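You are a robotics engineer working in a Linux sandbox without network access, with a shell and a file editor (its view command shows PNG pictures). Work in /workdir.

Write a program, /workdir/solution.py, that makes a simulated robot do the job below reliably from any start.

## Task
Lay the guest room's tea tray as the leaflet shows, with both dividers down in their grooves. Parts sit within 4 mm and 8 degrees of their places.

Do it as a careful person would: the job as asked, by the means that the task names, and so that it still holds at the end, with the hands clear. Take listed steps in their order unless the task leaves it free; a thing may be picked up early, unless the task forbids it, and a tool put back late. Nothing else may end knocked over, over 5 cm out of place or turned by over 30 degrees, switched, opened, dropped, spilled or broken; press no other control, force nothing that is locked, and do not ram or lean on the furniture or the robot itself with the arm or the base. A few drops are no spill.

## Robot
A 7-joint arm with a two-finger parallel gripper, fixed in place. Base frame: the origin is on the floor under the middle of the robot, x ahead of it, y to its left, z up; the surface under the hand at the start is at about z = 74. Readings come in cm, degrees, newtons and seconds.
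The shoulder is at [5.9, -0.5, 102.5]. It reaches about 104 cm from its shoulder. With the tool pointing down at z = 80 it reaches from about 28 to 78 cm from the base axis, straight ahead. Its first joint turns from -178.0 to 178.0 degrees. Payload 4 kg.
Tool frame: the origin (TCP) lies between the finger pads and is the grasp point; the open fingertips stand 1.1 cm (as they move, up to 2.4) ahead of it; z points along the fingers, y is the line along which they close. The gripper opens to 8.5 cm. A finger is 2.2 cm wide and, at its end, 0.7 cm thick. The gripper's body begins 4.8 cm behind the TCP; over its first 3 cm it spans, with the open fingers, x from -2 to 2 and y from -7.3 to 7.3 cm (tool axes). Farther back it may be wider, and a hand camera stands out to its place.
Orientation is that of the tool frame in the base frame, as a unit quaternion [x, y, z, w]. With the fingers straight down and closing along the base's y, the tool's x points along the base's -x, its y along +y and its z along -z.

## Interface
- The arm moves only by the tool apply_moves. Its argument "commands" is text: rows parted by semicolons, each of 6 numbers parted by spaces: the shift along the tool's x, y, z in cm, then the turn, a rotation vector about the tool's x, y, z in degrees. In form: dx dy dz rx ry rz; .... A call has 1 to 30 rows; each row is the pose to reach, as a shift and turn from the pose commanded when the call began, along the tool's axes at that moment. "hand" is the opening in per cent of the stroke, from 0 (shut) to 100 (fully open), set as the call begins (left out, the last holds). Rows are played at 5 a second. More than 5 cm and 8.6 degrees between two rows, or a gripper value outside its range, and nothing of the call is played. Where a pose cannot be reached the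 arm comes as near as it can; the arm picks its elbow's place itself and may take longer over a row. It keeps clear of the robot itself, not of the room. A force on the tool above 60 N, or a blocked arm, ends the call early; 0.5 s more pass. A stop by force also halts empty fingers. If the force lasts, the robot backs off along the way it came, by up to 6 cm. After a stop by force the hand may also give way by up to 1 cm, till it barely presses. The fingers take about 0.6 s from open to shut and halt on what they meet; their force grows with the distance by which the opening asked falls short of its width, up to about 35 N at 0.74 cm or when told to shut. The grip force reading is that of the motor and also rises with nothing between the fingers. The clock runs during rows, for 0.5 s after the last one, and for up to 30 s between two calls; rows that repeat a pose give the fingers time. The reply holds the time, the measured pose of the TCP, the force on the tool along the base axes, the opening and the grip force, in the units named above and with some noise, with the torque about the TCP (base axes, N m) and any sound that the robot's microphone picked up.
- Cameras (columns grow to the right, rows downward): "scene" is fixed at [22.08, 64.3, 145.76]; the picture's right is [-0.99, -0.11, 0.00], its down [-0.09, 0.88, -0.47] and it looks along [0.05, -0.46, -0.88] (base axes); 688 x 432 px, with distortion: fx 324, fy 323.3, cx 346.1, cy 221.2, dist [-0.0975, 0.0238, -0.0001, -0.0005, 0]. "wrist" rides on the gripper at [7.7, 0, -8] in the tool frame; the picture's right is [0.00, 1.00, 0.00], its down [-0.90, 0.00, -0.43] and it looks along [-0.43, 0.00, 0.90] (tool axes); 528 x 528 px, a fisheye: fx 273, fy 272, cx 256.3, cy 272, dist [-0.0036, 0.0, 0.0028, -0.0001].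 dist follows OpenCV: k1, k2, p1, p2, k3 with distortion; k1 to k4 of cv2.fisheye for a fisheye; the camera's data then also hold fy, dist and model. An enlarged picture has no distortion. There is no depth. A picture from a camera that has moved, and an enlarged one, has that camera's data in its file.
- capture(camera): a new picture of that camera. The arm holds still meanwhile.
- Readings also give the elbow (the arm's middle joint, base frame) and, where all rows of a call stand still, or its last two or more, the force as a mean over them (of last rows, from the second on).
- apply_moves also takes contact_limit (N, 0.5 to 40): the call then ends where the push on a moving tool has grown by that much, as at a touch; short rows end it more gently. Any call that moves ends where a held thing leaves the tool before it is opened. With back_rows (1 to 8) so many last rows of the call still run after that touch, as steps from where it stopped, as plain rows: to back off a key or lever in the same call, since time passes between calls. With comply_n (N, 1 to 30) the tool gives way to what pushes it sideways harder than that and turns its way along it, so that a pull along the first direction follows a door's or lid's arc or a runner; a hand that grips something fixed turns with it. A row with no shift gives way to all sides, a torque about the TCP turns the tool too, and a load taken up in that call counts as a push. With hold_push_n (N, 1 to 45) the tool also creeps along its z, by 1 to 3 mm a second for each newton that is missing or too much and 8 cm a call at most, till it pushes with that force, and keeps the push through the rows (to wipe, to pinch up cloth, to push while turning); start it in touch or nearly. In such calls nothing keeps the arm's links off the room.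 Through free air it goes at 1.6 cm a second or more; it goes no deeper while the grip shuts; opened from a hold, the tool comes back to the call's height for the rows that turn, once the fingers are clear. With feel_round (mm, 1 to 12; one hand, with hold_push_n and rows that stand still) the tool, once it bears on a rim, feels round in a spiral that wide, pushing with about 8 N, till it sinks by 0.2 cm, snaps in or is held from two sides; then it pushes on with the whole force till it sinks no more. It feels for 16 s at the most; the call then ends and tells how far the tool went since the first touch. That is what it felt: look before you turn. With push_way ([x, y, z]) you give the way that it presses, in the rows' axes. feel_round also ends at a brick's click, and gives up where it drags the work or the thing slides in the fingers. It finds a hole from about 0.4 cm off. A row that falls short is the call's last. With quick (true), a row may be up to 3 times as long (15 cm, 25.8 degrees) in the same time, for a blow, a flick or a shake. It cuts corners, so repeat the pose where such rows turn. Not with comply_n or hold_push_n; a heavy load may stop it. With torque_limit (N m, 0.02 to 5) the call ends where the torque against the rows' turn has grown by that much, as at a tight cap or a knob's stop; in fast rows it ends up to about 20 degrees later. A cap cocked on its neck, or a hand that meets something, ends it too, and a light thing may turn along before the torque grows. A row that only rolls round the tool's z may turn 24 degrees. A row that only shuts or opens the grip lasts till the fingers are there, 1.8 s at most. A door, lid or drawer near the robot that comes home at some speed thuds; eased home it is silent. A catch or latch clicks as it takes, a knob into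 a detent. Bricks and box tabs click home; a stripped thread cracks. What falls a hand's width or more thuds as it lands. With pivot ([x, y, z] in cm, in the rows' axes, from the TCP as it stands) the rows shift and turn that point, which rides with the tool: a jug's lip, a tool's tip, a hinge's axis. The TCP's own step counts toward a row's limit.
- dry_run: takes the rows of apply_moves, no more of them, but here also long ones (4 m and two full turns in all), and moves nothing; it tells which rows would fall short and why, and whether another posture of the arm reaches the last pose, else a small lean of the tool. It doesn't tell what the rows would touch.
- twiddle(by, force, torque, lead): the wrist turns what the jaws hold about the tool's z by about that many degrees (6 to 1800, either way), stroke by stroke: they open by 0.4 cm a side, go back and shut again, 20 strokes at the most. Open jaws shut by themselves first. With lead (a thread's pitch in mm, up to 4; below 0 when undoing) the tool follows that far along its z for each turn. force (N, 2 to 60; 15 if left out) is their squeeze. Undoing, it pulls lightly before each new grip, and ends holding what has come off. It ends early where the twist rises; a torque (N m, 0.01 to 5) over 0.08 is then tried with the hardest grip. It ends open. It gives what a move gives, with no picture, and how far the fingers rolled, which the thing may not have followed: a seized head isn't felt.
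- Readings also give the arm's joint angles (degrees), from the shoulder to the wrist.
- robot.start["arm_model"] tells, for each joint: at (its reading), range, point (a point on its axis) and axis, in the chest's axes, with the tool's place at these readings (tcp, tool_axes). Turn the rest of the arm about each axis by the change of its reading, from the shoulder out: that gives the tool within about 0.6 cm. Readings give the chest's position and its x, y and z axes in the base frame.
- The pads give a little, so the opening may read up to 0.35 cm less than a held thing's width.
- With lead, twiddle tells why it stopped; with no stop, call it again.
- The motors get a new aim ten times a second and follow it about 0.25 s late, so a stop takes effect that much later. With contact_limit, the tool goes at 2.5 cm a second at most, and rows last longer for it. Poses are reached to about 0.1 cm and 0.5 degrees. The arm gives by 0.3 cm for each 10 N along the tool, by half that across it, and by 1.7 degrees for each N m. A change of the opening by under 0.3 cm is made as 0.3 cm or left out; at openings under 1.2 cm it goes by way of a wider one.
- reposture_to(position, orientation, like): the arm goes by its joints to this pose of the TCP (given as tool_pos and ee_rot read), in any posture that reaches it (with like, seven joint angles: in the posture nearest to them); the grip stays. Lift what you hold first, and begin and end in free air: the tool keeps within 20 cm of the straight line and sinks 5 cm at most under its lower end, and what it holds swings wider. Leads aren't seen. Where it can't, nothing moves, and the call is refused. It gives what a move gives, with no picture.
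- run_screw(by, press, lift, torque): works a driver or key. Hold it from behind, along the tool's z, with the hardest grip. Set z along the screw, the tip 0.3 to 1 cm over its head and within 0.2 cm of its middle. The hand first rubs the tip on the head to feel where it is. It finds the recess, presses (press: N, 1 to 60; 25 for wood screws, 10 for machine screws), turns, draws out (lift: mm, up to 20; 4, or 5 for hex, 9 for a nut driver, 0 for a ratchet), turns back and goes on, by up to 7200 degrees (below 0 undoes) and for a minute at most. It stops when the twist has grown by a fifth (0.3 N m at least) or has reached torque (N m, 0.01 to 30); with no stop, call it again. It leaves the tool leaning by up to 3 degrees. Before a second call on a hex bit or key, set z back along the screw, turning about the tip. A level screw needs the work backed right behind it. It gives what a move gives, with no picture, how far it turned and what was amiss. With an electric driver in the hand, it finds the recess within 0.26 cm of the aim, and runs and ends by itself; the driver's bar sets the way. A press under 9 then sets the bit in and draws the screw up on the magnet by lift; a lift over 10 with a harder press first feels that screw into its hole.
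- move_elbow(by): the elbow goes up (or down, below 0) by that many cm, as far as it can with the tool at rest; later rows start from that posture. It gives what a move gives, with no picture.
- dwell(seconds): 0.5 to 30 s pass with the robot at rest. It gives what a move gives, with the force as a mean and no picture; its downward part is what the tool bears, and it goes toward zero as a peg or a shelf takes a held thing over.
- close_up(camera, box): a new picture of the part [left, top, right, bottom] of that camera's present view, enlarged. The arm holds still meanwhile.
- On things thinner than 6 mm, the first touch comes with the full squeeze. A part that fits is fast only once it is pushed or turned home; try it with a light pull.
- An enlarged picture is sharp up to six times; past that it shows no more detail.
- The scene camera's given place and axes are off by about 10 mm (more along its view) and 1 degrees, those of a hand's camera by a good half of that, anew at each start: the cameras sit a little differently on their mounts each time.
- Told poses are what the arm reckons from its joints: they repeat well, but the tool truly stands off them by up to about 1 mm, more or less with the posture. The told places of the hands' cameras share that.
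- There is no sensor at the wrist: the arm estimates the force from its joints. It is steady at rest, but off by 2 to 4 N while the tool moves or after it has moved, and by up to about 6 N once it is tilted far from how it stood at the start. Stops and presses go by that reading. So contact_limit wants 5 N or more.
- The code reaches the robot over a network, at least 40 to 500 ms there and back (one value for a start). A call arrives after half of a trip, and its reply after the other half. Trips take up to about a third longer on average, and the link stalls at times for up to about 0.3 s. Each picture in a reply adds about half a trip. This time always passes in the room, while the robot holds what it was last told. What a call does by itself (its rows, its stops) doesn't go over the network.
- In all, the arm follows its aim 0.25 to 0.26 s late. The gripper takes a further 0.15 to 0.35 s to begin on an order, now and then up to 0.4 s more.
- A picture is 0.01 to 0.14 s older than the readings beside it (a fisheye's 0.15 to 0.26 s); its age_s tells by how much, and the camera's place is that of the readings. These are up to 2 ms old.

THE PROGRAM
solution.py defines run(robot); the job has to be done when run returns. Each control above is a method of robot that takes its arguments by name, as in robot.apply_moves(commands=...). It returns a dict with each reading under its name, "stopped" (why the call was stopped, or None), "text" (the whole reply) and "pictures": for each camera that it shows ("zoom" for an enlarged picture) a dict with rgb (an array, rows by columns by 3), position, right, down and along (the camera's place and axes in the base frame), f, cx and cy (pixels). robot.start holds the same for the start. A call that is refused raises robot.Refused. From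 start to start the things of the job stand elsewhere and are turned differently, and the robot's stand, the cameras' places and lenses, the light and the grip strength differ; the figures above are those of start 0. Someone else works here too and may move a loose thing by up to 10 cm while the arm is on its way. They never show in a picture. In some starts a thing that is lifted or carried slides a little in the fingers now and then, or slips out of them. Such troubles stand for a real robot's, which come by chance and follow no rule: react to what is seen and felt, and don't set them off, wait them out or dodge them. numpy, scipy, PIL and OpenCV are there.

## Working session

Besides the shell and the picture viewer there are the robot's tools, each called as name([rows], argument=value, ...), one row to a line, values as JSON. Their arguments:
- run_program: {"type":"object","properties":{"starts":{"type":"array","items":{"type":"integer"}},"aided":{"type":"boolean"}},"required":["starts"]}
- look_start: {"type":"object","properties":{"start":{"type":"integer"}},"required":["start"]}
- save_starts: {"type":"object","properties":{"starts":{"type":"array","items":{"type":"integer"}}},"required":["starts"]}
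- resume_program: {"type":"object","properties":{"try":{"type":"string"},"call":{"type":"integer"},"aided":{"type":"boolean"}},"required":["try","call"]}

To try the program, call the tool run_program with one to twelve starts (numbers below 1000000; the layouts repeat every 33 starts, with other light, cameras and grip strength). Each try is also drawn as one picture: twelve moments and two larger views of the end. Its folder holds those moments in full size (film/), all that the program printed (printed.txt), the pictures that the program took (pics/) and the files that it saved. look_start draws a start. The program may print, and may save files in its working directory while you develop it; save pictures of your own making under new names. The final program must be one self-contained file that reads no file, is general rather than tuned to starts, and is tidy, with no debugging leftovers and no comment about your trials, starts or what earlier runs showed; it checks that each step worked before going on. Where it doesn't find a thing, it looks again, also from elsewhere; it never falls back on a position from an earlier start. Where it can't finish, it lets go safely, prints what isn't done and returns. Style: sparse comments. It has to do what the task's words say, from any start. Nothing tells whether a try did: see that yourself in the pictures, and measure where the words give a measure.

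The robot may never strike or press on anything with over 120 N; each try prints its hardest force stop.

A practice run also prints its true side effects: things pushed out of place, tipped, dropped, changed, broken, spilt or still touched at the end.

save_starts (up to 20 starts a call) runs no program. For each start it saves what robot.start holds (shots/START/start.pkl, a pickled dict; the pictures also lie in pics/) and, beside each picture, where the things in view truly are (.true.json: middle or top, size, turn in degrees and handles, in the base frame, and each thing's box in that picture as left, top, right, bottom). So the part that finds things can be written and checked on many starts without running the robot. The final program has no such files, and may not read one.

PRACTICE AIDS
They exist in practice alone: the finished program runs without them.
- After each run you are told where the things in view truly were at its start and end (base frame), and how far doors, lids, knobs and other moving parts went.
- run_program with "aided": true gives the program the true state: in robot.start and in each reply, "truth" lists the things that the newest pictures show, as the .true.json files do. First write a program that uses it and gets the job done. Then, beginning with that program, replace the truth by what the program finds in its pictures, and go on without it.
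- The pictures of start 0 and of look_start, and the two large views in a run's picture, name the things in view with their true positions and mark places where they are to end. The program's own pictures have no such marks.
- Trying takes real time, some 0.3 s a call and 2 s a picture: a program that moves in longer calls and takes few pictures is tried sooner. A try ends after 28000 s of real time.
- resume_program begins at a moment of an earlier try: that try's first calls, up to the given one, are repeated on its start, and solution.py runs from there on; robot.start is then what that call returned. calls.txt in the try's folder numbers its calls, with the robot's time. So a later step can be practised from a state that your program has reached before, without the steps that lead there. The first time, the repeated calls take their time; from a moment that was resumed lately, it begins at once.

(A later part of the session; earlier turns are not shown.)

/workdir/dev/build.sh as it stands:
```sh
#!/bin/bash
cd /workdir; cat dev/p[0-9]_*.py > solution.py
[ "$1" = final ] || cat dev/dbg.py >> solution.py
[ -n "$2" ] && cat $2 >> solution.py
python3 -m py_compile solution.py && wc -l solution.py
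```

```bash
cd /workdir && cat dev/p6_plan.py dev/p7_task.py
```

```text
# ---------------------------------------------------------------- planning grasps and routes

GAP, TIGHT_GAP = .9, .45
STEEPEST = 62


class Grasp:
    """The tool's pose in a part's frame."""

    def __init__(self, shape, T, width, cost=0):
        self.shape, self.pose, self.width, self.cost = shape, T, width, cost

    def opening(self, gap):
        return round(min(self.width + 2 * gap, OPEN), 1)

    def fits(self):
        return clearance(apply(self.pose, hand_points(self.opening(TIGHT_GAP))), self.shape.solids) > .25


@functools.lru_cache(None)
def grasps(shape):
    found = []
    for axis, width, point, bite, cost in shape.holds:
        first = -UP if abs(axis[2]) < .5 else ALONG
        for angle, y in itertools.product(np.arange(0, 360, 7.5), (axis, -axis)):
            z = turn(axis * angle) @ first
            T = pose(point - z * (tip_ahead(width) - bite), np.stack([np.cross(y, z), y, z], 1))
            found.append(Grasp(shape, T, width, cost))
    return found


class Planner:
    def __init__(self, arm, room):
        self.arm, self.room = arm, room

    def cost_at(self, T, grasp, gap, floors, things):
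        """How awkward it is to take or leave a part with the tool at this pose; inf where it cannot be done."""
        arm, twist = self.arm, abs(self.arm.twist(T))
        if twist > 150 or not (arm.reaches(T) and arm.reaches(raised(T, grasp.shape.rise + 1))):
            return np.inf
        if clearance(apply(T, hand_points(grasp.width)), floors) < .12:
            return np.inf
        points = hand_points(grasp.opening(gap))
        room = clearance(np.vstack([apply(backed(T, back), points) for back in (0, 4, 8)]), things)
        if room < .25 or clearance(apply(T, points), floors) < .12:
            return np.inf
        return 40 * max(1.2 - room, 0) + .2 * max(twist - 100, 0)

    def transfer(self, part, start, goals, options=None):
        """The easiest way to bring a part from a pose to one of the goals: cost, grasp, gap at the start, goal."""
        options = options or grasps(part.shape)
        floors, things = self.room.floors(), self.room.things(part)
        ways = np.array([grasp.pose[:3, 2] for grasp in options])
        leans = np.array([np.degrees(np.arccos(np.clip(-ways @ T[2, :3], -1, 1))) for T in [start] + goals])
        costs = np.where(leans > STEEPEST, np.inf, .5 * leans + .01 * leans ** 2)
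        costs = costs[0] + costs[1:] + [grasp.cost for grasp in options]

        @functools.lru_cache(None)
        def taking(k):
            T, around = start @ options[k].pose, near(things, start[:3, 3], 35)
            return min((self.cost_at(T, options[k], GAP, floors, around), GAP),
                       (self.cost_at(T, options[k], TIGHT_GAP, floors, around) + 12, TIGHT_GAP))

        best = np.inf, None, None, None
        for g, k in zip(*np.unravel_index(costs.argsort(None), costs.shape)):
            if costs[g, k] >= best[0]:
                break
            grasp, T = options[k], goals[g] @ options[k].pose
            swing = .04 * abs(self.arm.twist(T) - self.arm.twist(start @ grasp.pose))
            cost = costs[g, k] + swing + taking(k)[0]
            if cost < best[0] and grasp.fits:
                cost += self.cost_at(T, grasp, TIGHT_GAP, floors, near(things, T[:3, 3], 35))
                if cost < best[0]:
                    best = cost, grasp, taking(k)[1], goals[g]
        return best

    def into(self, part, start, slot):
        return self.transfer(part, start, [self.room.goal(slot) @ pose(R=R) for R in part.shape.alike])

    def stopover(self, part, slot):
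        """A transfer to a free spot from where the part is easier to lay."""
        shape, best = part.shape, (np.inf, None, None, None)
        for spot, (R, _) in itertools.product(self.room.free_spots(self.arm.shoulder, part), shape.rests):
            for heading in range(0, 360, 30):
                T = resting(shape, rot('z', heading) @ R, spot, TOP)
                cost, *way = self.transfer(part, part.pose, [T @ pose(R=alike) for alike in shape.alike])
                if cost < best[0]:
                    tilt = min(angle_between(T[:3, :3] @ alike[:, 2], UP) for alike in shape.alike)
                    cost += min(self.into(part, T, slot)[0], 300 + 2 * tilt)
                    best = min(best, (cost, *way), key=lambda plan: plan[0])
        return best

    def route(self, goal, load=None):
        """Poses that lead to the goal: a load goes low over what is known, the empty hand over everything."""
        arm = self.arm
        points, solids = hand_points(round(arm.opening, 1)), self.room.floors() + self.room.things()
        if load is None:
            solids = [Solid(TOP * UP, (400, 400, 18.6))] + [s for s in solids if s.pose[2, 3] + s.half[2] > TOP + 9]
        else:
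            points = np.vstack([points, load])
        pace, margin = (4.4, 1.) if load is None else (2.2, 1.45)
        poses = [arm.pose] + arm.way_to(goal, pace)

        def height(T):
            around = near(solids, T[:3, 3], 25)
            lifts = (lift for lift in np.arange(0, 20, .5)
                     if clearance(apply(arm.eased(raised(T, lift)), points), around) > margin)
            return T[2, 3] + next(lifts, 20)

        heights = np.array([height(T) for T in poses])
        apart = np.abs(np.subtract.outer(range(len(poses)), range(len(poses))))
        heights = (heights - (.7 * pace) * np.maximum(apart - 1, 0)).max(1)
        free = min(heights[0] - poses[0][2, 3], 6)
        return ([raised(poses[0], free)] * int(free > .1 and arm.reaches(raised(poses[0], free)))
                + [arm.eased(raised(T, z - T[2, 3])) for T, z in zip(poses, heights)] + [goal])


# ---------------------------------------------------------------- the job

HOVER = 1.5
TRIES_A_SLOT, TRIES_IN_ALL = 7, 32


class Hands:
    """Picks parts up and sets them down. While one is held, in_hand is its pose in the tool's frame."""

    def __init__(self, arm, room, planner, eyes):
        self.arm, self.room, self.planner, self.eyes = arm, room, planner, eyes
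        self.part = self.grasp = self.in_hand = self.origin = None

    def hover(self, part, grasp, gap, views):
        """Looks at the part from just over its grasp. Gives whether that grasp still suits."""
        arm, before = self.arm, part.pose
        arm.grip(grasp.opening(gap))
        above = part.pose @ backed(grasp.pose, 5.5)
        arm.move(self.planner.route(arm.eased(backed(above, 5))) + [above])
        views.append(self.eyes.look(part.pose[:3, 3], 7))
        if not self.eyes.refit(part, views):
            raise Trouble(f'the {part.shape.name} is no longer there')
        shift, angle = offset(part.shape, part.pose, before)
        cost = self.planner.cost_at(part.pose @ grasp.pose, grasp, gap, self.room.floors(), self.room.things(part))
        return shift < .8 and angle < 10 and cost < np.inf

    def pick(self, part, grasp, gap):
        arm, goal = self.arm, part.pose @ grasp.pose
        arm.move([backed(goal, 4.5)])
        arm.move([goal], .5, contact_limit=7)
        for squeeze in (part.shape.squeeze, part.shape.squeeze + .33):
            if not arm.squeezes:
                arm.grip(grasp.width - squeeze)
        if not arm.squeezes or abs(arm.opening - grasp.width) > .7:
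            arm.grip(grasp.opening(gap))
            raise Trouble(f'the {part.shape.name} was not caught')
        self.in_hand = inv(arm.pose) @ part.pose
        self.in_hand[1, 3] = inv(grasp.pose)[1, 3]
        self.part, self.grasp, self.origin = part, grasp, part.pose
        part.lose()

    def carry(self, poses, pace, **options):
        stopped = self.arm.follow(poses, pace, **options)
        if not self.arm.squeezes:
            part, self.part = self.part, None
            part.lose(apply(self.arm.pose @ self.in_hand, NONE))
            raise Trouble(f'the {part.shape.name} slipped out')
        return stopped

    def bring(self, goal):
        """Carries the part to a pose in free air."""
        tool = goal @ inv(self.in_hand)
        route = self.planner.route(tool, apply(self.in_hand, self.part.shape.hull))
        if self.carry(route, 2.3) or norm(self.arm.pose[:3, 3] - tool[:3, 3]) > .6:
            raise Trouble('the arm stopped short with its load')

    def look_in_hand(self):
        """Measures how the part sits in the fingers, where it may have slid or swung. Gives the view."""
        shape, tool = self.part.shape, self.arm.pose
        view = self.eyes.look(apply(tool @ self.in_hand, -UP), 7.5)
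        hiding, best = self.room.hiding(tool[:3, 3]), (0, None)
        pads = pose((tip_ahead(self.grasp.width) - 1) * UP)
        spreads = (.6, .2, .6, 3, 8, 4) if self.grasp.width > 1 else (.05, .05, .2, .4, 1, .4)
        for swing, slide in itertools.product((0, 10, -10, 22, -22), (0, .7, 1.4)):
            start = raised(tool @ pads @ pose(R=rot('y', swing)) @ inv(pads) @ self.in_hand, -slide)
            T = fit_pose([view], shape, start, hiding, (.6, .5, .4, .3, .2, .15, .1), spreads, tool[:3, :3])
            support = edge_support([view], shape, T, hiding)[0] - .04 * bool(swing or slide)
            best = max(best, (support, T), key=lambda fit: fit[0])
            if best[0] > .78:
                break
        if best[0] < .4:
            raise Trouble(f'the {shape.name} cannot be made out in the fingers')
        self.in_hand = inv(tool) @ best[1]
        return view

    def line_up(self, goal, height, in_tray):
        """Holds the part right over its goal, as the camera sees both. Gives the goal as it was seen."""
        seen = goal
        for _ in range(4):
            view = self.look_in_hand()
            held = self.arm.pose @ self.in_hand
            if in_tray:
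                tray = self.eyes.tray_in([view], placed(self.part.shape.solids, held))
                if tray is None:
                    raise Trouble('the tray is not where it was')
                seen = tray @ inv(self.room.tray) @ goal
            if self.part.shape is POT:
                seen = seen @ pose(R=rot('z', turn_of(seen[:3, :3].T @ held[:3, :3])[2]))
            shift, angle = offset(self.part.shape, held, raised(seen, height))
            self.carry([raised(seen, height) @ inv(self.in_hand)], .6)
            if shift < .35 and angle < 3:
                break
        return seen

    def lower(self, goal):
        """Lowers the part till it stands. Gives how far it stayed above the goal."""
        tool = goal @ inv(self.in_hand)
        if not self.carry([raised(tool, .5)], .35, contact_limit=6):
            self.carry([raised(tool, -.08)], .12, contact_limit=6)
        return self.arm.pose[2, 3] - tool[2, 3]

    def release(self):
        arm, part = self.arm, self.part
        part.pose, self.part = arm.pose @ self.in_hand, None
        arm.grip(self.grasp.opening(TIGHT_GAP))
        self.withdraw()

    def withdraw(self):
        arm = self.arm
        arm.follow([backed(arm.pose, 4), arm.eased(backed(arm.pose, 8))], 1.5)

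    def put(self, goal, depth, in_tray):
        """Sets the part down at a goal that lies depth below the rim around it."""
        height = HOVER + depth
        self.bring(raised(goal, height))
        for aside in (0, 0, .2, -.2):
            seen = self.line_up(goal, height, in_tray)
            left = self.lower(seen @ pose(aside * ACROSS))
            if left < .25 or not in_tray or aside and left < depth - 1:
                return self.release()
            self.carry([raised(self.arm.pose, height - left)], 1)
        raise Trouble(f'the {self.part.shape.name} does not go down')

    def let_go(self):
        """Ends whatever the hand was doing: a held part is set down where it came from."""
        if self.part is None:
            return self.withdraw()
        with contextlib.suppress(Trouble):
            return self.put(self.origin, self.part.shape.rise - HOVER, False)
        if self.part is not None:
            self.arm.follow([raised(self.arm.pose, -15)], .25, contact_limit=6)
            self.release()


class Job:
    def __init__(self, robot):
        self.arm, self.room = Arm(robot), Room()
        self.planner = Planner(self.arm, self.room)
        self.eyes = Eyes(self.arm, self.room, self.planner)
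        self.hands = Hands(self.arm, self.room, self.planner, self.eyes)

    def part_for(self, slot):
        """The loose part that makes for the shortest ways, for this slot and its twin."""
        parts = self.room.loose(slot.shape)
        slots = [slot] + [s for s in self.room.missing() if s.shape is slot.shape and s is not slot]
        if not parts:
            raise Trouble(f'no {slot.shape.name} was found')
        return min(itertools.permutations(parts), key=lambda order: sum(
            norm(p.pose[:3, 3] - self.room.goal(s)[:3, 3]) ** .9 for p, s in zip(order, slots)))[0]

    def lay(self, slot):
        """Brings a part to the slot, or else to where it can be taken better."""
        eyes, hands, planner = self.eyes, self.hands, self.planner
        eyes.find_lost(slot.shape)
        part = self.part_for(slot)
        if slot.holds(inv(self.room.tray) @ part.pose):
            eyes.inspect(part, slot)
            if part.slot is slot or part.pose is None:
                return
        views = [eyes.view(part.pose[:3, 3], eyes.sides()[0], 21, 17)]
        eyes.follow_tray(views)
        lost = eyes.lost()
        eyes.check_loose(views[0])
        if eyes.lost() != lost:
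            raise Trouble('something has been moved')
        for _ in range(3):
            _, grasp, gap, goal = planner.into(part, part.pose, slot)
            direct = grasp is not None
            if not direct:
                _, grasp, gap, goal = planner.stopover(part, slot)
            if grasp is None:
                raise Trouble(f'the {part.shape.name} cannot be taken where it lies')
            if hands.hover(part, grasp, gap, views):
                break
        else:
            raise Trouble(f'the pictures disagree on the {part.shape.name}')
        hands.pick(part, grasp, gap)
        hands.put(goal, slot.depth if direct else 0, direct)
        if direct:
            eyes.inspect(part, slot)

    def do(self):
        self.eyes.set_up()
        tries, reviewed = collections.Counter(), False
        while sum(tries.values()) < TRIES_IN_ALL:
            slot = next((slot for slot in self.room.missing() if tries[slot] < TRIES_A_SLOT), None)
            if slot is None and reviewed:
                break
            tries[slot] += 1
            try:
                self.lay(slot) if slot else self.eyes.review()
                reviewed = slot is None
            except Trouble as trouble:
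                print(f'{slot.name if slot else "last look"}: {trouble}')
                self.hands.let_go()


def run(robot):
    job = Job(robot)
    try:
        job.do()
    except Trouble as trouble:
        print(trouble)
    missing = job.room.missing()
    print('Not done: ' + ', '.join(slot.name for slot in missing) if missing else 'The tray is laid.')
```

```bash
cd /workdir && bash dev/build.sh dev
```

```text
1552 solution.py
```

run_program(starts=[0,1,2,3,4,5,6,7,8,9,10,12])

```text
start 0: the program ran to its end; ended at 760 s after 373 calls; force stops 0; side effects: none; picture: runs/009_start0/film.png
truly, at the start (base frame, cm): divider middle [25.6, 57.1, 78.0], turned -45.0 degrees; small cup middle [16.9, 47.0, 78.1], turned 130.0 degrees; milk pot middle [30.0, 62.4, 76.2], turned -114.0 degrees; biscuit carton middle [18.1, 63.8, 75.8], turned 60.0 degrees; divider middle [28.1, 54.6, 78.0], turned -45.0 degrees; small cup middle [60.5, 22.0, 78.1], turned -75.0 degrees; milk pot middle [43.9, 8.4, 76.2], turned 64.0 degrees; biscuit carton middle [52.0, 4.0, 75.8], turned 94.0 degrees; tea stick carton middle [57.2, 9.1, 79.3], turned 23.0 degrees; coffee stick carton middle [12.2, 57.5, 79.3], turned -50.0 degrees; sugar stick carton middle [54.2, 16.5, 79.3], turned 57.0 degrees; tea tray middle [37.5, 34.6, 77.4], turned -45.0 degrees; blue work board middle [35.7, 32.9, 75.4], turned -45.0 degrees
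truly, at the end (base frame, cm): divider middle [43.4, 37.0, 79.4], turned -45.0 degrees; small cup middle [25.8, 39.4, 79.2], turned 136.0 degrees; milk pot middle [32.9, 47.4, 77.0], turned -175.0 degrees; biscuit carton middle [32.3, 32.8, 76.8], turned 45.0 degrees; divider middle [39.7, 40.6, 79.4], turned -46.0 degrees; small cup middle [42.3, 23.0, 79.2], turned -45.0 degrees; milk pot middle [50.2, 30.0, 77.0], turned 80.0 degrees; biscuit carton middle [35.6, 29.4, 76.8], turned 45.0 degrees; tea stick carton middle [37.8, 42.5, 81.3], turned 135.0 degrees; coffee stick carton middle [41.5, 38.9, 81.3], turned -45.0 degrees; sugar stick carton middle [45.3, 35.1, 81.3], turned 135.0 degrees; tea tray middle [37.5, 34.6, 77.4], turned -45.0 degrees; blue work board middle [35.7, 32.9, 75.4], turned -45.0 degrees; tea tray leaflet middle [60.0, 55.2, 87.3], turned -41.0 degrees; towel middle [80.6, 25.0, 76.4], its own corners [[85.0, 35.2, 74.3], [90.0, 25.0, 74.3], [82.2, 12.7, 76.9], [74.5, 33.0, 74.5]], 24% lying open
160   328 *** right milk pot: the milk pot does not go down
195   394 *** right milk pot: the milk pot does not go down
230   461 *** right milk pot: the milk pot does not go down
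265   527 *** right milk pot: the milk pot does not go down
373   759 *** The tray is laid.

start 1: the program ran to its end; ended at 483 s after 247 calls; force stops 0; side effects: none; picture: runs/009_start1/film.png
truly, at the start (base frame, cm): divider middle [29.1, 60.7, 78.0], turned -45.0 degrees; small cup middle [21.3, 53.1, 78.1], turned -58.0 degrees; milk pot middle [36.8, 61.9, 76.2], turned -37.0 degrees; biscuit carton middle [24.8, 28.4, 75.8], turned 176.0 degrees; divider middle [31.7, 58.1, 78.0], turned -45.0 degrees; small cup middle [64.1, 25.6, 78.1], turned -75.0 degrees; milk pot middle [45.6, 10.5, 76.2], turned -37.0 degrees; biscuit carton middle [54.9, 5.2, 75.8], turned -170.0 degrees; tea stick carton middle [60.6, 12.1, 79.3], turned 69.0 degrees; coffee stick carton middle [11.2, 46.7, 79.3], turned 84.0 degrees; sugar stick carton middle [66.9, 14.6, 79.3], turned -37.0 degrees; tea tray middle [41.0, 38.2, 77.4], turned -45.0 degrees; blue work board middle [39.2, 36.4, 75.4], turned -45.0 degrees
truly, at the end (base frame, cm): divider middle [46.9, 40.5, 79.4], turned -45.0 degrees; small cup middle [29.3, 43.1, 79.2], turned 135.0 degrees; milk pot middle [36.3, 51.0, 77.0], turned -81.0 degrees; biscuit carton middle [35.8, 36.4, 76.8], turned -135.0 degrees; divider middle [43.2, 44.1, 79.4], turned -45.0 degrees; small cup middle [45.9, 26.7, 79.2], turned -45.0 degrees; milk pot middle [53.9, 33.5, 77.0], turned -24.0 degrees; biscuit carton middle [39.2, 32.9, 76.8], turned -135.0 degrees; tea stick carton middle [41.4, 46.0, 81.3], turned 135.0 degrees; coffee stick carton middle [45.0, 42.3, 81.3], turned 135.0 degrees; sugar stick carton middle [48.9, 38.6, 81.3], turned -45.0 degrees; tea tray middle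 [41.0, 38.2, 77.4], turned -45.0 degrees; blue work board middle [39.2, 36.4, 75.4], turned -45.0 degrees; tea tray leaflet middle [62.0, 61.5, 87.3], turned -49.0 degrees; towel middle [84.2, 28.6, 76.4], its own corners [[88.5, 38.7, 74.3], [93.5, 28.6, 74.3], [85.7, 16.3, 76.9], [78.0, 36.6, 74.5]], 24% lying open
219   429 *** right cup: the cup is no longer there
247   483 *** The tray is laid.

start 2: the program ran to its end; ended at 598 s after 264 calls; force stops 0; side effects: none; picture: runs/009_start2/film.png
truly, at the start (base frame, cm): divider middle [29.1, 53.6, 78.0], turned -45.0 degrees; small cup middle [9.3, 39.6, 78.1], turned 10.0 degrees; milk pot middle [15.6, 60.5, 76.2], turned 70.0 degrees; biscuit carton middle [10.4, 56.7, 75.6], turned -45.0 degrees; divider middle [31.7, 51.1, 78.0], turned -45.0 degrees; small cup middle [65.8, 21.9, 78.1], turned -37.0 degrees; milk pot middle [45.3, 2.8, 76.2], turned -86.0 degrees; biscuit carton middle [53.7, 0.7, 75.8], turned 58.0 degrees; tea stick carton middle [59.2, 9.7, 79.3], turned -13.0 degrees; coffee stick carton middle [24.3, 62.3, 79.3], turned -156.0 degrees; sugar stick carton middle [65.3, 6.7, 79.3], turned -62.0 degrees; tea tray middle [41.0, 31.1, 77.4], turned -45.0 degrees; blue work board middle [39.2, 29.3, 75.4], turned -45.0 degrees; tea tray leaflet middle [57.3, 54.9, 87.3], turned -46.0 degrees
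truly, at the end (base frame, cm): divider middle [46.9, 33.4, 79.4], turned -45.0 degrees; small cup middle [29.4, 36.0, 79.2], turned 136.0 degrees; milk pot middle [36.2, 44.0, 77.0], turned 40.0 degrees; biscuit carton middle [35.8, 29.4, 76.8], turned -135.0 degrees; divider middle [43.3, 37.1, 79.4], turned -45.0 degrees; small cup middle [45.9, 19.6, 79.2], turned -45.0 degrees; milk pot middle [53.8, 26.6, 77.0], turned -56.0 degrees; biscuit carton middle [39.1, 25.9, 76.8], turned 44.0 degrees; tea stick carton middle [41.5, 38.9, 81.3], turned -45.0 degrees; coffee stick carton middle [45.1, 35.1, 81.3], turned 135.0 degrees; sugar stick carton middle [48.9, 31.6, 81.3], turned -42.0 degrees; tea tray middle [41.0, 31.1, 77.4], turned -45.0 degrees; blue work board middle [39.2, 29.3, 75.4], turned -45.0 degrees; tea tray leaflet middle [57.3, 54.9, 87.3], turned -46.0 degrees; towel middle [84.2, 21.5, 76.4], its own corners [[88.5, 31.7, 74.3], [93.5, 21.5, 74.3], [85.7, 9.2, 76.9], [78.0, 29.5, 74.5]], 24% lying open
198   449  INSPECT right biscuit carton BAD [-0.10 -0.03 0.04 | -0.2 -5.2 0.1] 0.77/197 tray [-0.01 -0.03 0.01 | -0.0 -0.0 -0.0] 0.84/323
264   597 *** The tray is laid.

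start 3: the program ran to its end; ended at 761 s after 351 calls; force stops 0; side effects: none; picture: runs/009_start3/film.png
truly, at the start (base frame, cm): divider middle [29.1, 60.7, 78.0], turned -45.0 degrees; small cup middle [14.0, 43.0, 78.1], turned -45.0 degrees; milk pot middle [17.8, 68.4, 76.2], turned -31.0 degrees; biscuit carton middle [23.5, 47.9, 75.8], turned 17.0 degrees; divider middle [31.7, 58.1, 78.0], turned -45.0 degrees; small cup middle [68.6, 18.8, 78.1], turned 113.0 degrees; milk pot middle [46.3, 13.8, 76.2], turned -45.0 degrees; biscuit carton middle [50.1, 8.2, 75.8], turned 7.0 degrees; tea stick carton middle [62.6, 12.1, 79.3], turned 84.0 degrees; coffee stick carton middle [16.4, 61.0, 79.3], turned 67.0 degrees; sugar stick carton middle [55.9, 17.3, 79.3], turned -119.0 degrees
truly, at the end (base frame, cm): divider middle [46.9, 40.4, 79.4], turned -45.0 degrees; small cup middle [29.3, 43.1, 79.2], turned 135.0 degrees; milk pot middle [36.5, 51.0, 77.0], turned -48.0 degrees; biscuit carton middle [35.8, 36.4, 76.8], turned 45.0 degrees; divider middle [43.3, 44.2, 79.4], turned -45.0 degrees; small cup middle [68.6, 18.7, 78.1], turned 113.0 degrees; milk pot middle [53.9, 33.4, 77.0], turned -29.0 degrees; biscuit carton middle [39.1, 38.8, 79.7], turned -106.0 degrees; tea stick carton middle [41.4, 46.0, 81.3], turned 135.0 degrees; coffee stick carton middle [45.0, 42.3, 81.3], turned -45.0 degrees; sugar stick carton middle [48.8, 38.7, 81.3], turned -45.0 degrees; towel middle [84.2, 28.6, 76.4], its own corners [[88.5, 38.7, 74.3], [93.5, 28.6, 74.3], [85.7, 16.3, 76.9], [78.0, 36.6, 74.5]], 24% lying open; tea tray middle [41.0, 38.2, 77.4], turned -45.0 degrees; blue work board middle [39.2, 36.4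, 75.4], turned -45.0 degrees
141   251 *** left milk pot: the milk pot does not go down
181   308 *** left milk pot: the milk pot does not go down
275   472 *** right biscuit carton: the biscuit carton slipped out
283   512 *** right biscuit carton: the biscuit carton is no longer there
291   550 *** right biscuit carton: the biscuit carton is no longer there
299   589 *** right biscuit carton: the biscuit carton is no longer there
307   626 *** right biscuit carton: the biscuit carton is no longer there
315   657 *** right biscuit carton: the biscuit carton is no longer there
323   694 *** right biscuit carton: the biscuit carton is no longer there
351   761 *** time cap

start 4: the simulator could not run this start; take another

start 5: the program ran to its end; ended at 761 s after 431 calls; force stops 0; side effects: tea milk is still touched; picture: runs/009_start5/film.png
truly, at the start (base frame, cm): divider middle [39.7, 50.1, 78.0], turned -45.0 degrees; small cup middle [30.8, 21.8, 78.1], turned -12.0 degrees; milk pot middle [27.4, 55.9, 76.2], turned 135.0 degrees; biscuit carton middle [18.1, 39.0, 75.8], turned -70.0 degrees; divider middle [42.3, 47.5, 78.0], turned -45.0 degrees; small cup middle [75.5, 14.2, 78.1], turned -11.0 degrees; milk pot middle [56.9, 3.2, 76.2], turned -45.0 degrees; biscuit carton middle [68.7, -2.5, 75.8], turned -24.0 degrees; tea stick carton middle [72.8, 4.2, 79.3], turned -49.0 degrees; coffee stick carton middle [28.1, 67.0, 75.7], turned 115.0 degrees; sugar stick carton middle [64.1, 7.1, 79.3], turned 47.0 degrees; tea tray middle [51.6, 27.6, 77.4], turned -45.0 degrees; blue work board middle [49.9, 25.8, 75.4], turned -45.0 degrees; tea tray leaflet middle [70.2, 53.7, 87.3], turned -31.0 degrees
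truly, at the end (base frame, cm): divider middle [57.7, 29.8, 79.4], turned -45.0 degrees; small cup middle [30.8, 21.8, 78.1], turned -12.0 degrees; milk pot middle [27.4, 56.1, 76.2], turned 138.0 degrees; biscuit carton middle [18.1, 39.0, 75.8], turned -70.0 degrees; divider middle [53.9, 33.5, 79.4], turned -45.0 degrees; small cup middle [75.5, 14.2, 78.1], turned -11.0 degrees; milk pot middle [64.5, 23.0, 77.0], turned -31.0 degrees; biscuit carton middle [68.7, -2.6, 75.8], turned -24.0 degrees; tea stick carton middle [52.1, 35.3, 81.3], turned -45.0 degrees; coffee stick carton middle [55.6, 31.7, 81.3], turned -45.0 degrees; sugar stick carton middle [59.5, 28.0, 81.3], turned 135.0 degrees; tea tray middle [51.7, 27.6, 77.4], turned -45.0 degrees; blue work board middle [49.9, 25.8, 75.4], turned -45.0 degrees; towel middle [94.8, 18.0, 76.4], its own corners [[99.2, 28.1, 74.3], [104.1, 17.9, 74.3], [96.3, 5.6, 76.9], [88.6, 26.0, 74.5]], 24% lying open; tea tray leaflet middle [70.2, 53.7, 87.3], turned -31.0 degrees
167   305 *** left milk pot: the milk pot does not go down
202   378 *** left milk pot: the milk pot does not go down
237   436 *** left milk pot: the milk pot does not go down
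271   493 *** left milk pot: the milk pot does not go down
306   552 *** left milk pot: the milk pot does not go down
339   607 *** left milk pot: the milk pot does not go down
371   659 *** left milk pot: the milk pot does not go down
409   723 *** right milk pot: the milk pot does not go down
431   761 *** time cap

start 6: the program ran to its end; ended at 765 s after 356 calls; force stops 0; side effects: none; picture: runs/009_start6/film.png
truly, at the start (base frame, cm): divider middle [36.2, 53.6, 78.0], turned -45.0 degrees; small cup middle [15.9, 41.4, 78.1], turned -25.0 degrees; milk pot middle [28.5, 29.8, 76.2], turned 169.0 degrees; biscuit carton middle [39.5, 61.7, 75.6], turned -155.0 degrees; divider middle [38.7, 51.1, 78.0], turned -45.0 degrees; small cup middle [74.7, 15.8, 78.1], turned 155.0 degrees; milk pot middle [53.4, 6.7, 76.2], turned -45.0 degrees; biscuit carton middle [57.8, 1.6, 75.8], turned 1.0 degrees; tea stick carton middle [65.3, 6.7, 79.3], turned 117.0 degrees; coffee stick carton middle [19.7, 56.2, 79.3], turned -130.0 degrees; sugar stick carton middle [58.6, 11.2, 79.3], turned -62.0 degrees; blue work board middle [46.3, 29.3, 75.4], turned -45.0 degrees; tea tray middle [48.1, 31.1, 77.4], turned -45.0 degrees
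truly, at the end (base frame, cm): divider middle [54.0, 33.3, 79.4], turned -45.0 degrees; small cup middle [15.9, 41.4, 78.1], turned -25.0 degrees; milk pot middle [43.5, 43.9, 77.0], turned 169.0 degrees; biscuit carton middle [43.0, 29.3, 76.8], turned -135.0 degrees; divider middle [50.3, 37.0, 79.4], turned -45.0 degrees; small cup middle [74.7, 15.8, 78.1], turned 155.0 degrees; milk pot middle [61.0, 26.5, 77.0], turned -31.0 degrees; biscuit carton middle [57.8, 1.6, 75.8], turned 1.0 degrees; tea stick carton middle [48.5, 38.8, 81.3], turned 135.0 degrees; coffee stick carton middle [52.2, 35.2, 81.3], turned 135.0 degrees; sugar stick carton middle [55.8, 31.5, 81.3], turned -45.0 degrees; tea tray middle [48.1, 31.1, 77.4], turned -45.0 degrees; blue work board middle [46.3, 29.3, 75.4], turned -45.0 degrees; towel middle [91.2, 21.5, 76.4], its own corners [[95.6, 31.7, 74.3], [100.6, 21.5, 74.3], [92.8, 9.2, 76.9], [85.1, 29.5, 74.5]], 24% lying open
170   361 *** right milk pot: the milk pot does not go down
208   440 *** right milk pot: the milk pot does not go down
244   511 *** right milk pot: the milk pot does not go down
282   590 *** right milk pot: the milk pot does not go down
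356   765 *** time cap

start 7: the program ran to its end; ended at 762 s after 326 calls; force stops 0; side effects: tea milk is still touched; picture: runs/009_start7/film.png
truly, at the start (base frame, cm): divider middle [32.7, 64.2, 78.0], turned -45.0 degrees; small cup middle [23.3, 53.8, 78.1], turned 69.0 degrees; milk pot middle [21.1, 63.6, 76.2], turned -49.0 degrees; biscuit carton middle [15.4, 67.3, 75.8], turned 22.0 degrees; divider middle [35.2, 61.7, 78.0], turned -45.0 degrees; small cup middle [73.0, 29.2, 78.1], turned 118.0 degrees; milk pot middle [49.9, 17.3, 76.2], turned -45.0 degrees; biscuit carton middle [59.4, 13.2, 75.8], turned -85.0 degrees; tea stick carton middle [63.0, 18.3, 79.3], turned 47.0 degrees; coffee stick carton middle [30.1, 75.7, 79.3], turned 139.0 degrees; sugar stick carton middle [64.1, 26.2, 79.3], turned 166.0 degrees; tea tray middle [44.5, 41.7, 77.4], turned -45.0 degrees; blue work board middle [42.8, 40.0, 75.4], turned -45.0 degrees
truly, at the end (base frame, cm): divider middle [50.5, 44.0, 79.4], turned -45.0 degrees; small cup middle [10.3, 47.1, 78.0], turned 79.0 degrees; milk pot middle [59.7, 24.2, 76.2], turned -110.0 degrees; biscuit carton middle [15.4, 67.3, 75.8], turned 22.0 degrees; divider middle [46.5, 47.9, 80.6], turned 135.0 degrees; small cup middle [73.0, 29.2, 78.1], turned 118.0 degrees; milk pot middle [49.8, 17.4, 76.2], turned -46.0 degrees; biscuit carton middle [59.4, 13.2, 75.8], turned -85.0 degrees; tea stick carton middle [38.5, 51.0, 80.3], turned -45.0 degrees; coffee stick carton middle [48.7, 46.0, 81.3], turned 135.0 degrees; sugar stick carton middle [52.3, 42.1, 81.3], turned 135.0 degrees; blue work board middle [42.8, 40.0, 75.4], turned -45.0 degrees; tea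 tray middle [44.5, 41.7, 77.4], turned -45.0 degrees; towel middle [87.7, 32.1, 76.4], its own corners [[92.1, 42.3, 74.3], [97.0, 32.1, 74.3], [89.3, 19.8, 76.9], [81.5, 40.1, 74.5]], 24% lying open
divider: the divider cannot be taken where it lies
133   215  INSPECT tea carton BAD None 0.34/343 tray [-0.01 0.05 0.01 | 0.0 0.0 0.1] 0.70/578
140   232 *** tea carton: the tea carton is no longer there
145   241 *** tea carton: the tea carton cannot be taken where it lies
148   251 *** tea carton: the tea carton cannot be taken where it lies
151   260 *** tea carton: the tea carton cannot be taken where it lies
154   270 *** tea carton: the tea carton cannot be taken where it lies
157   280 *** tea carton: the tea carton cannot be taken where it lies
185   322 *** coffee carton: the coffee carton does not go down
249   479 *** left milk pot: something has been moved
326   762 *** time cap

start 8: the simulator could not run this start; take another

start 9: the program ran to its end; ended at 761 s after 429 calls; force stops 0; side effects: none; picture: runs/009_start9/film.png
truly, at the start (base frame, cm): divider middle [43.3, 60.7, 78.0], turned -45.0 degrees; small cup middle [27.5, 39.6, 78.1], turned -154.0 degrees; milk pot middle [38.7, 33.3, 76.2], turned 150.0 degrees; biscuit carton middle [32.8, 58.5, 75.8], turned 63.0 degrees; divider middle [45.8, 58.1, 78.0], turned -45.0 degrees; small cup middle [74.5, 25.9, 78.1], turned 34.0 degrees; milk pot middle [60.5, 13.8, 76.2], turned -45.0 degrees; biscuit carton middle [85.1, 19.9, 75.8], turned -125.0 degrees; tea stick carton middle [70.1, 14.1, 79.3], turned -31.0 degrees; coffee stick carton middle [41.0, 69.7, 79.3], turned 39.0 degrees; sugar stick carton middle [62.9, 7.5, 79.3], turned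 -11.0 degrees; blue work board middle [53.4, 36.4, 75.4], turned -45.0 degrees; tea tray middle [55.2, 38.2, 77.4], turned -45.0 degrees
truly, at the end (base frame, cm): divider middle [61.2, 40.3, 79.4], turned -45.0 degrees; small cup middle [27.5, 39.6, 78.1], turned -154.0 degrees; milk pot middle [50.6, 50.9, 77.0], turned 153.0 degrees; biscuit carton middle [50.0, 36.4, 76.8], turned 45.0 degrees; divider middle [57.5, 44.1, 79.4], turned -45.0 degrees; small cup middle [74.5, 25.8, 78.1], turned 34.0 degrees; milk pot middle [68.1, 33.3, 77.0], turned -29.0 degrees; biscuit carton middle [64.9, 9.6, 75.8], turned -149.0 degrees; tea stick carton middle [55.6, 45.9, 81.3], turned -45.0 degrees; coffee stick carton middle [59.3, 42.3, 81.3], turned -46.0 degrees; sugar stick carton middle [63.0, 38.5, 81.3], turned -45.0 degrees; tea tray middle [55.2, 38.1, 77.4], turned -45.0 degrees; blue work board middle [53.4, 36.4, 75.4], turned -45.0 degrees; towel middle [98.3, 28.6, 76.4], its own corners [[102.7, 38.7, 74.3], [107.6, 28.6, 74.3], [99.9, 16.3, 76.9], [92.1, 36.6, 74.5]], 24% lying open
146   267 *** left milk pot: the milk pot does not go down
184   321 *** left milk pot: the milk pot does not go down
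228   393 *** left milk pot: the milk pot does not go down
267   455 *** left milk pot: the milk pot does not go down
302   515 *** left milk pot: the milk pot does not go down
368   628 *** right milk pot: the milk pot does not go down
429   761 *** time cap

start 10: the program ran to its end; ended at 500 s after 264 calls; force stops 0; side effects: none; picture: runs/009_start10/film.png
truly, at the start (base frame, cm): divider middle [46.8, 57.1, 78.0], turned -45.0 degrees; small cup middle [32.6, 41.4, 78.1], turned -13.0 degrees; milk pot middle [41.9, 28.7, 76.2], turned -128.0 degrees; biscuit carton middle [25.0, 55.9, 75.8], turned -127.0 degrees; divider middle [49.4, 54.6, 78.0], turned -45.0 degrees; small cup middle [88.3, 17.0, 78.1], turned -108.0 degrees; milk pot middle [66.6, 10.6, 76.2], turned 22.0 degrees; biscuit carton middle [74.9, 4.3, 75.8], turned -7.0 degrees; tea stick carton middle [78.3, 12.4, 79.3], turned -72.0 degrees; coffee stick carton middle [42.1, 48.4, 79.3], turned 149.0 degrees; sugar stick carton middle [71.1, 16.6, 79.3], turned -39.0 degrees; blue work board middle [56.9, 32.9, 75.4], turned -45.0 degrees; tea tray middle [58.7, 34.6, 77.4], turned -45.0 degrees
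truly, at the end (base frame, cm): divider middle [64.7, 36.9, 79.4], turned -45.0 degrees; small cup middle [47.1, 39.4, 79.2], turned 135.0 degrees; milk pot middle [54.1, 47.4, 77.0], turned -129.0 degrees; biscuit carton middle [53.6, 32.7, 76.8], turned -135.0 degrees; divider middle [61.0, 40.6, 79.4], turned -45.0 degrees; small cup middle [63.5, 23.1, 79.2], turned -45.0 degrees; milk pot middle [71.5, 30.1, 77.0], turned 37.0 degrees; biscuit carton middle [57.0, 29.4, 76.8], turned 45.0 degrees; tea stick carton middle [59.2, 42.4, 81.3], turned -45.0 degrees; coffee stick carton middle [62.9, 38.7, 81.3], turned 135.0 degrees; sugar stick carton middle [66.5, 35.0, 81.3], turned -45.0 degrees; tea tray middle [58.7, 34.6, 77.4], turned -45.0 degrees; blue work board middle [56.9, 32.9, 75.4], turned -45.0 degrees; tea tray leaflet middle [77.4, 60.6, 87.3], turned -38.0 degrees; towel middle [101.8, 25.0, 76.4], its own corners [[106.2, 35.2, 74.3], [111.2, 25.0, 74.3], [103.4, 12.7, 76.9], [95.7, 33.0, 74.5]], 24% lying open
233   443  INSPECT right cup BAD [0.26 -0.30 0.05 | 0.1 -0.3 0.3] 0.89/375 tray [-0.00 0.02 0.01 | -0.0 -0.0 -0.1] 0.80/242
264   499 *** The tray is laid.

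start 12: the simulator could not run this start; take another
```

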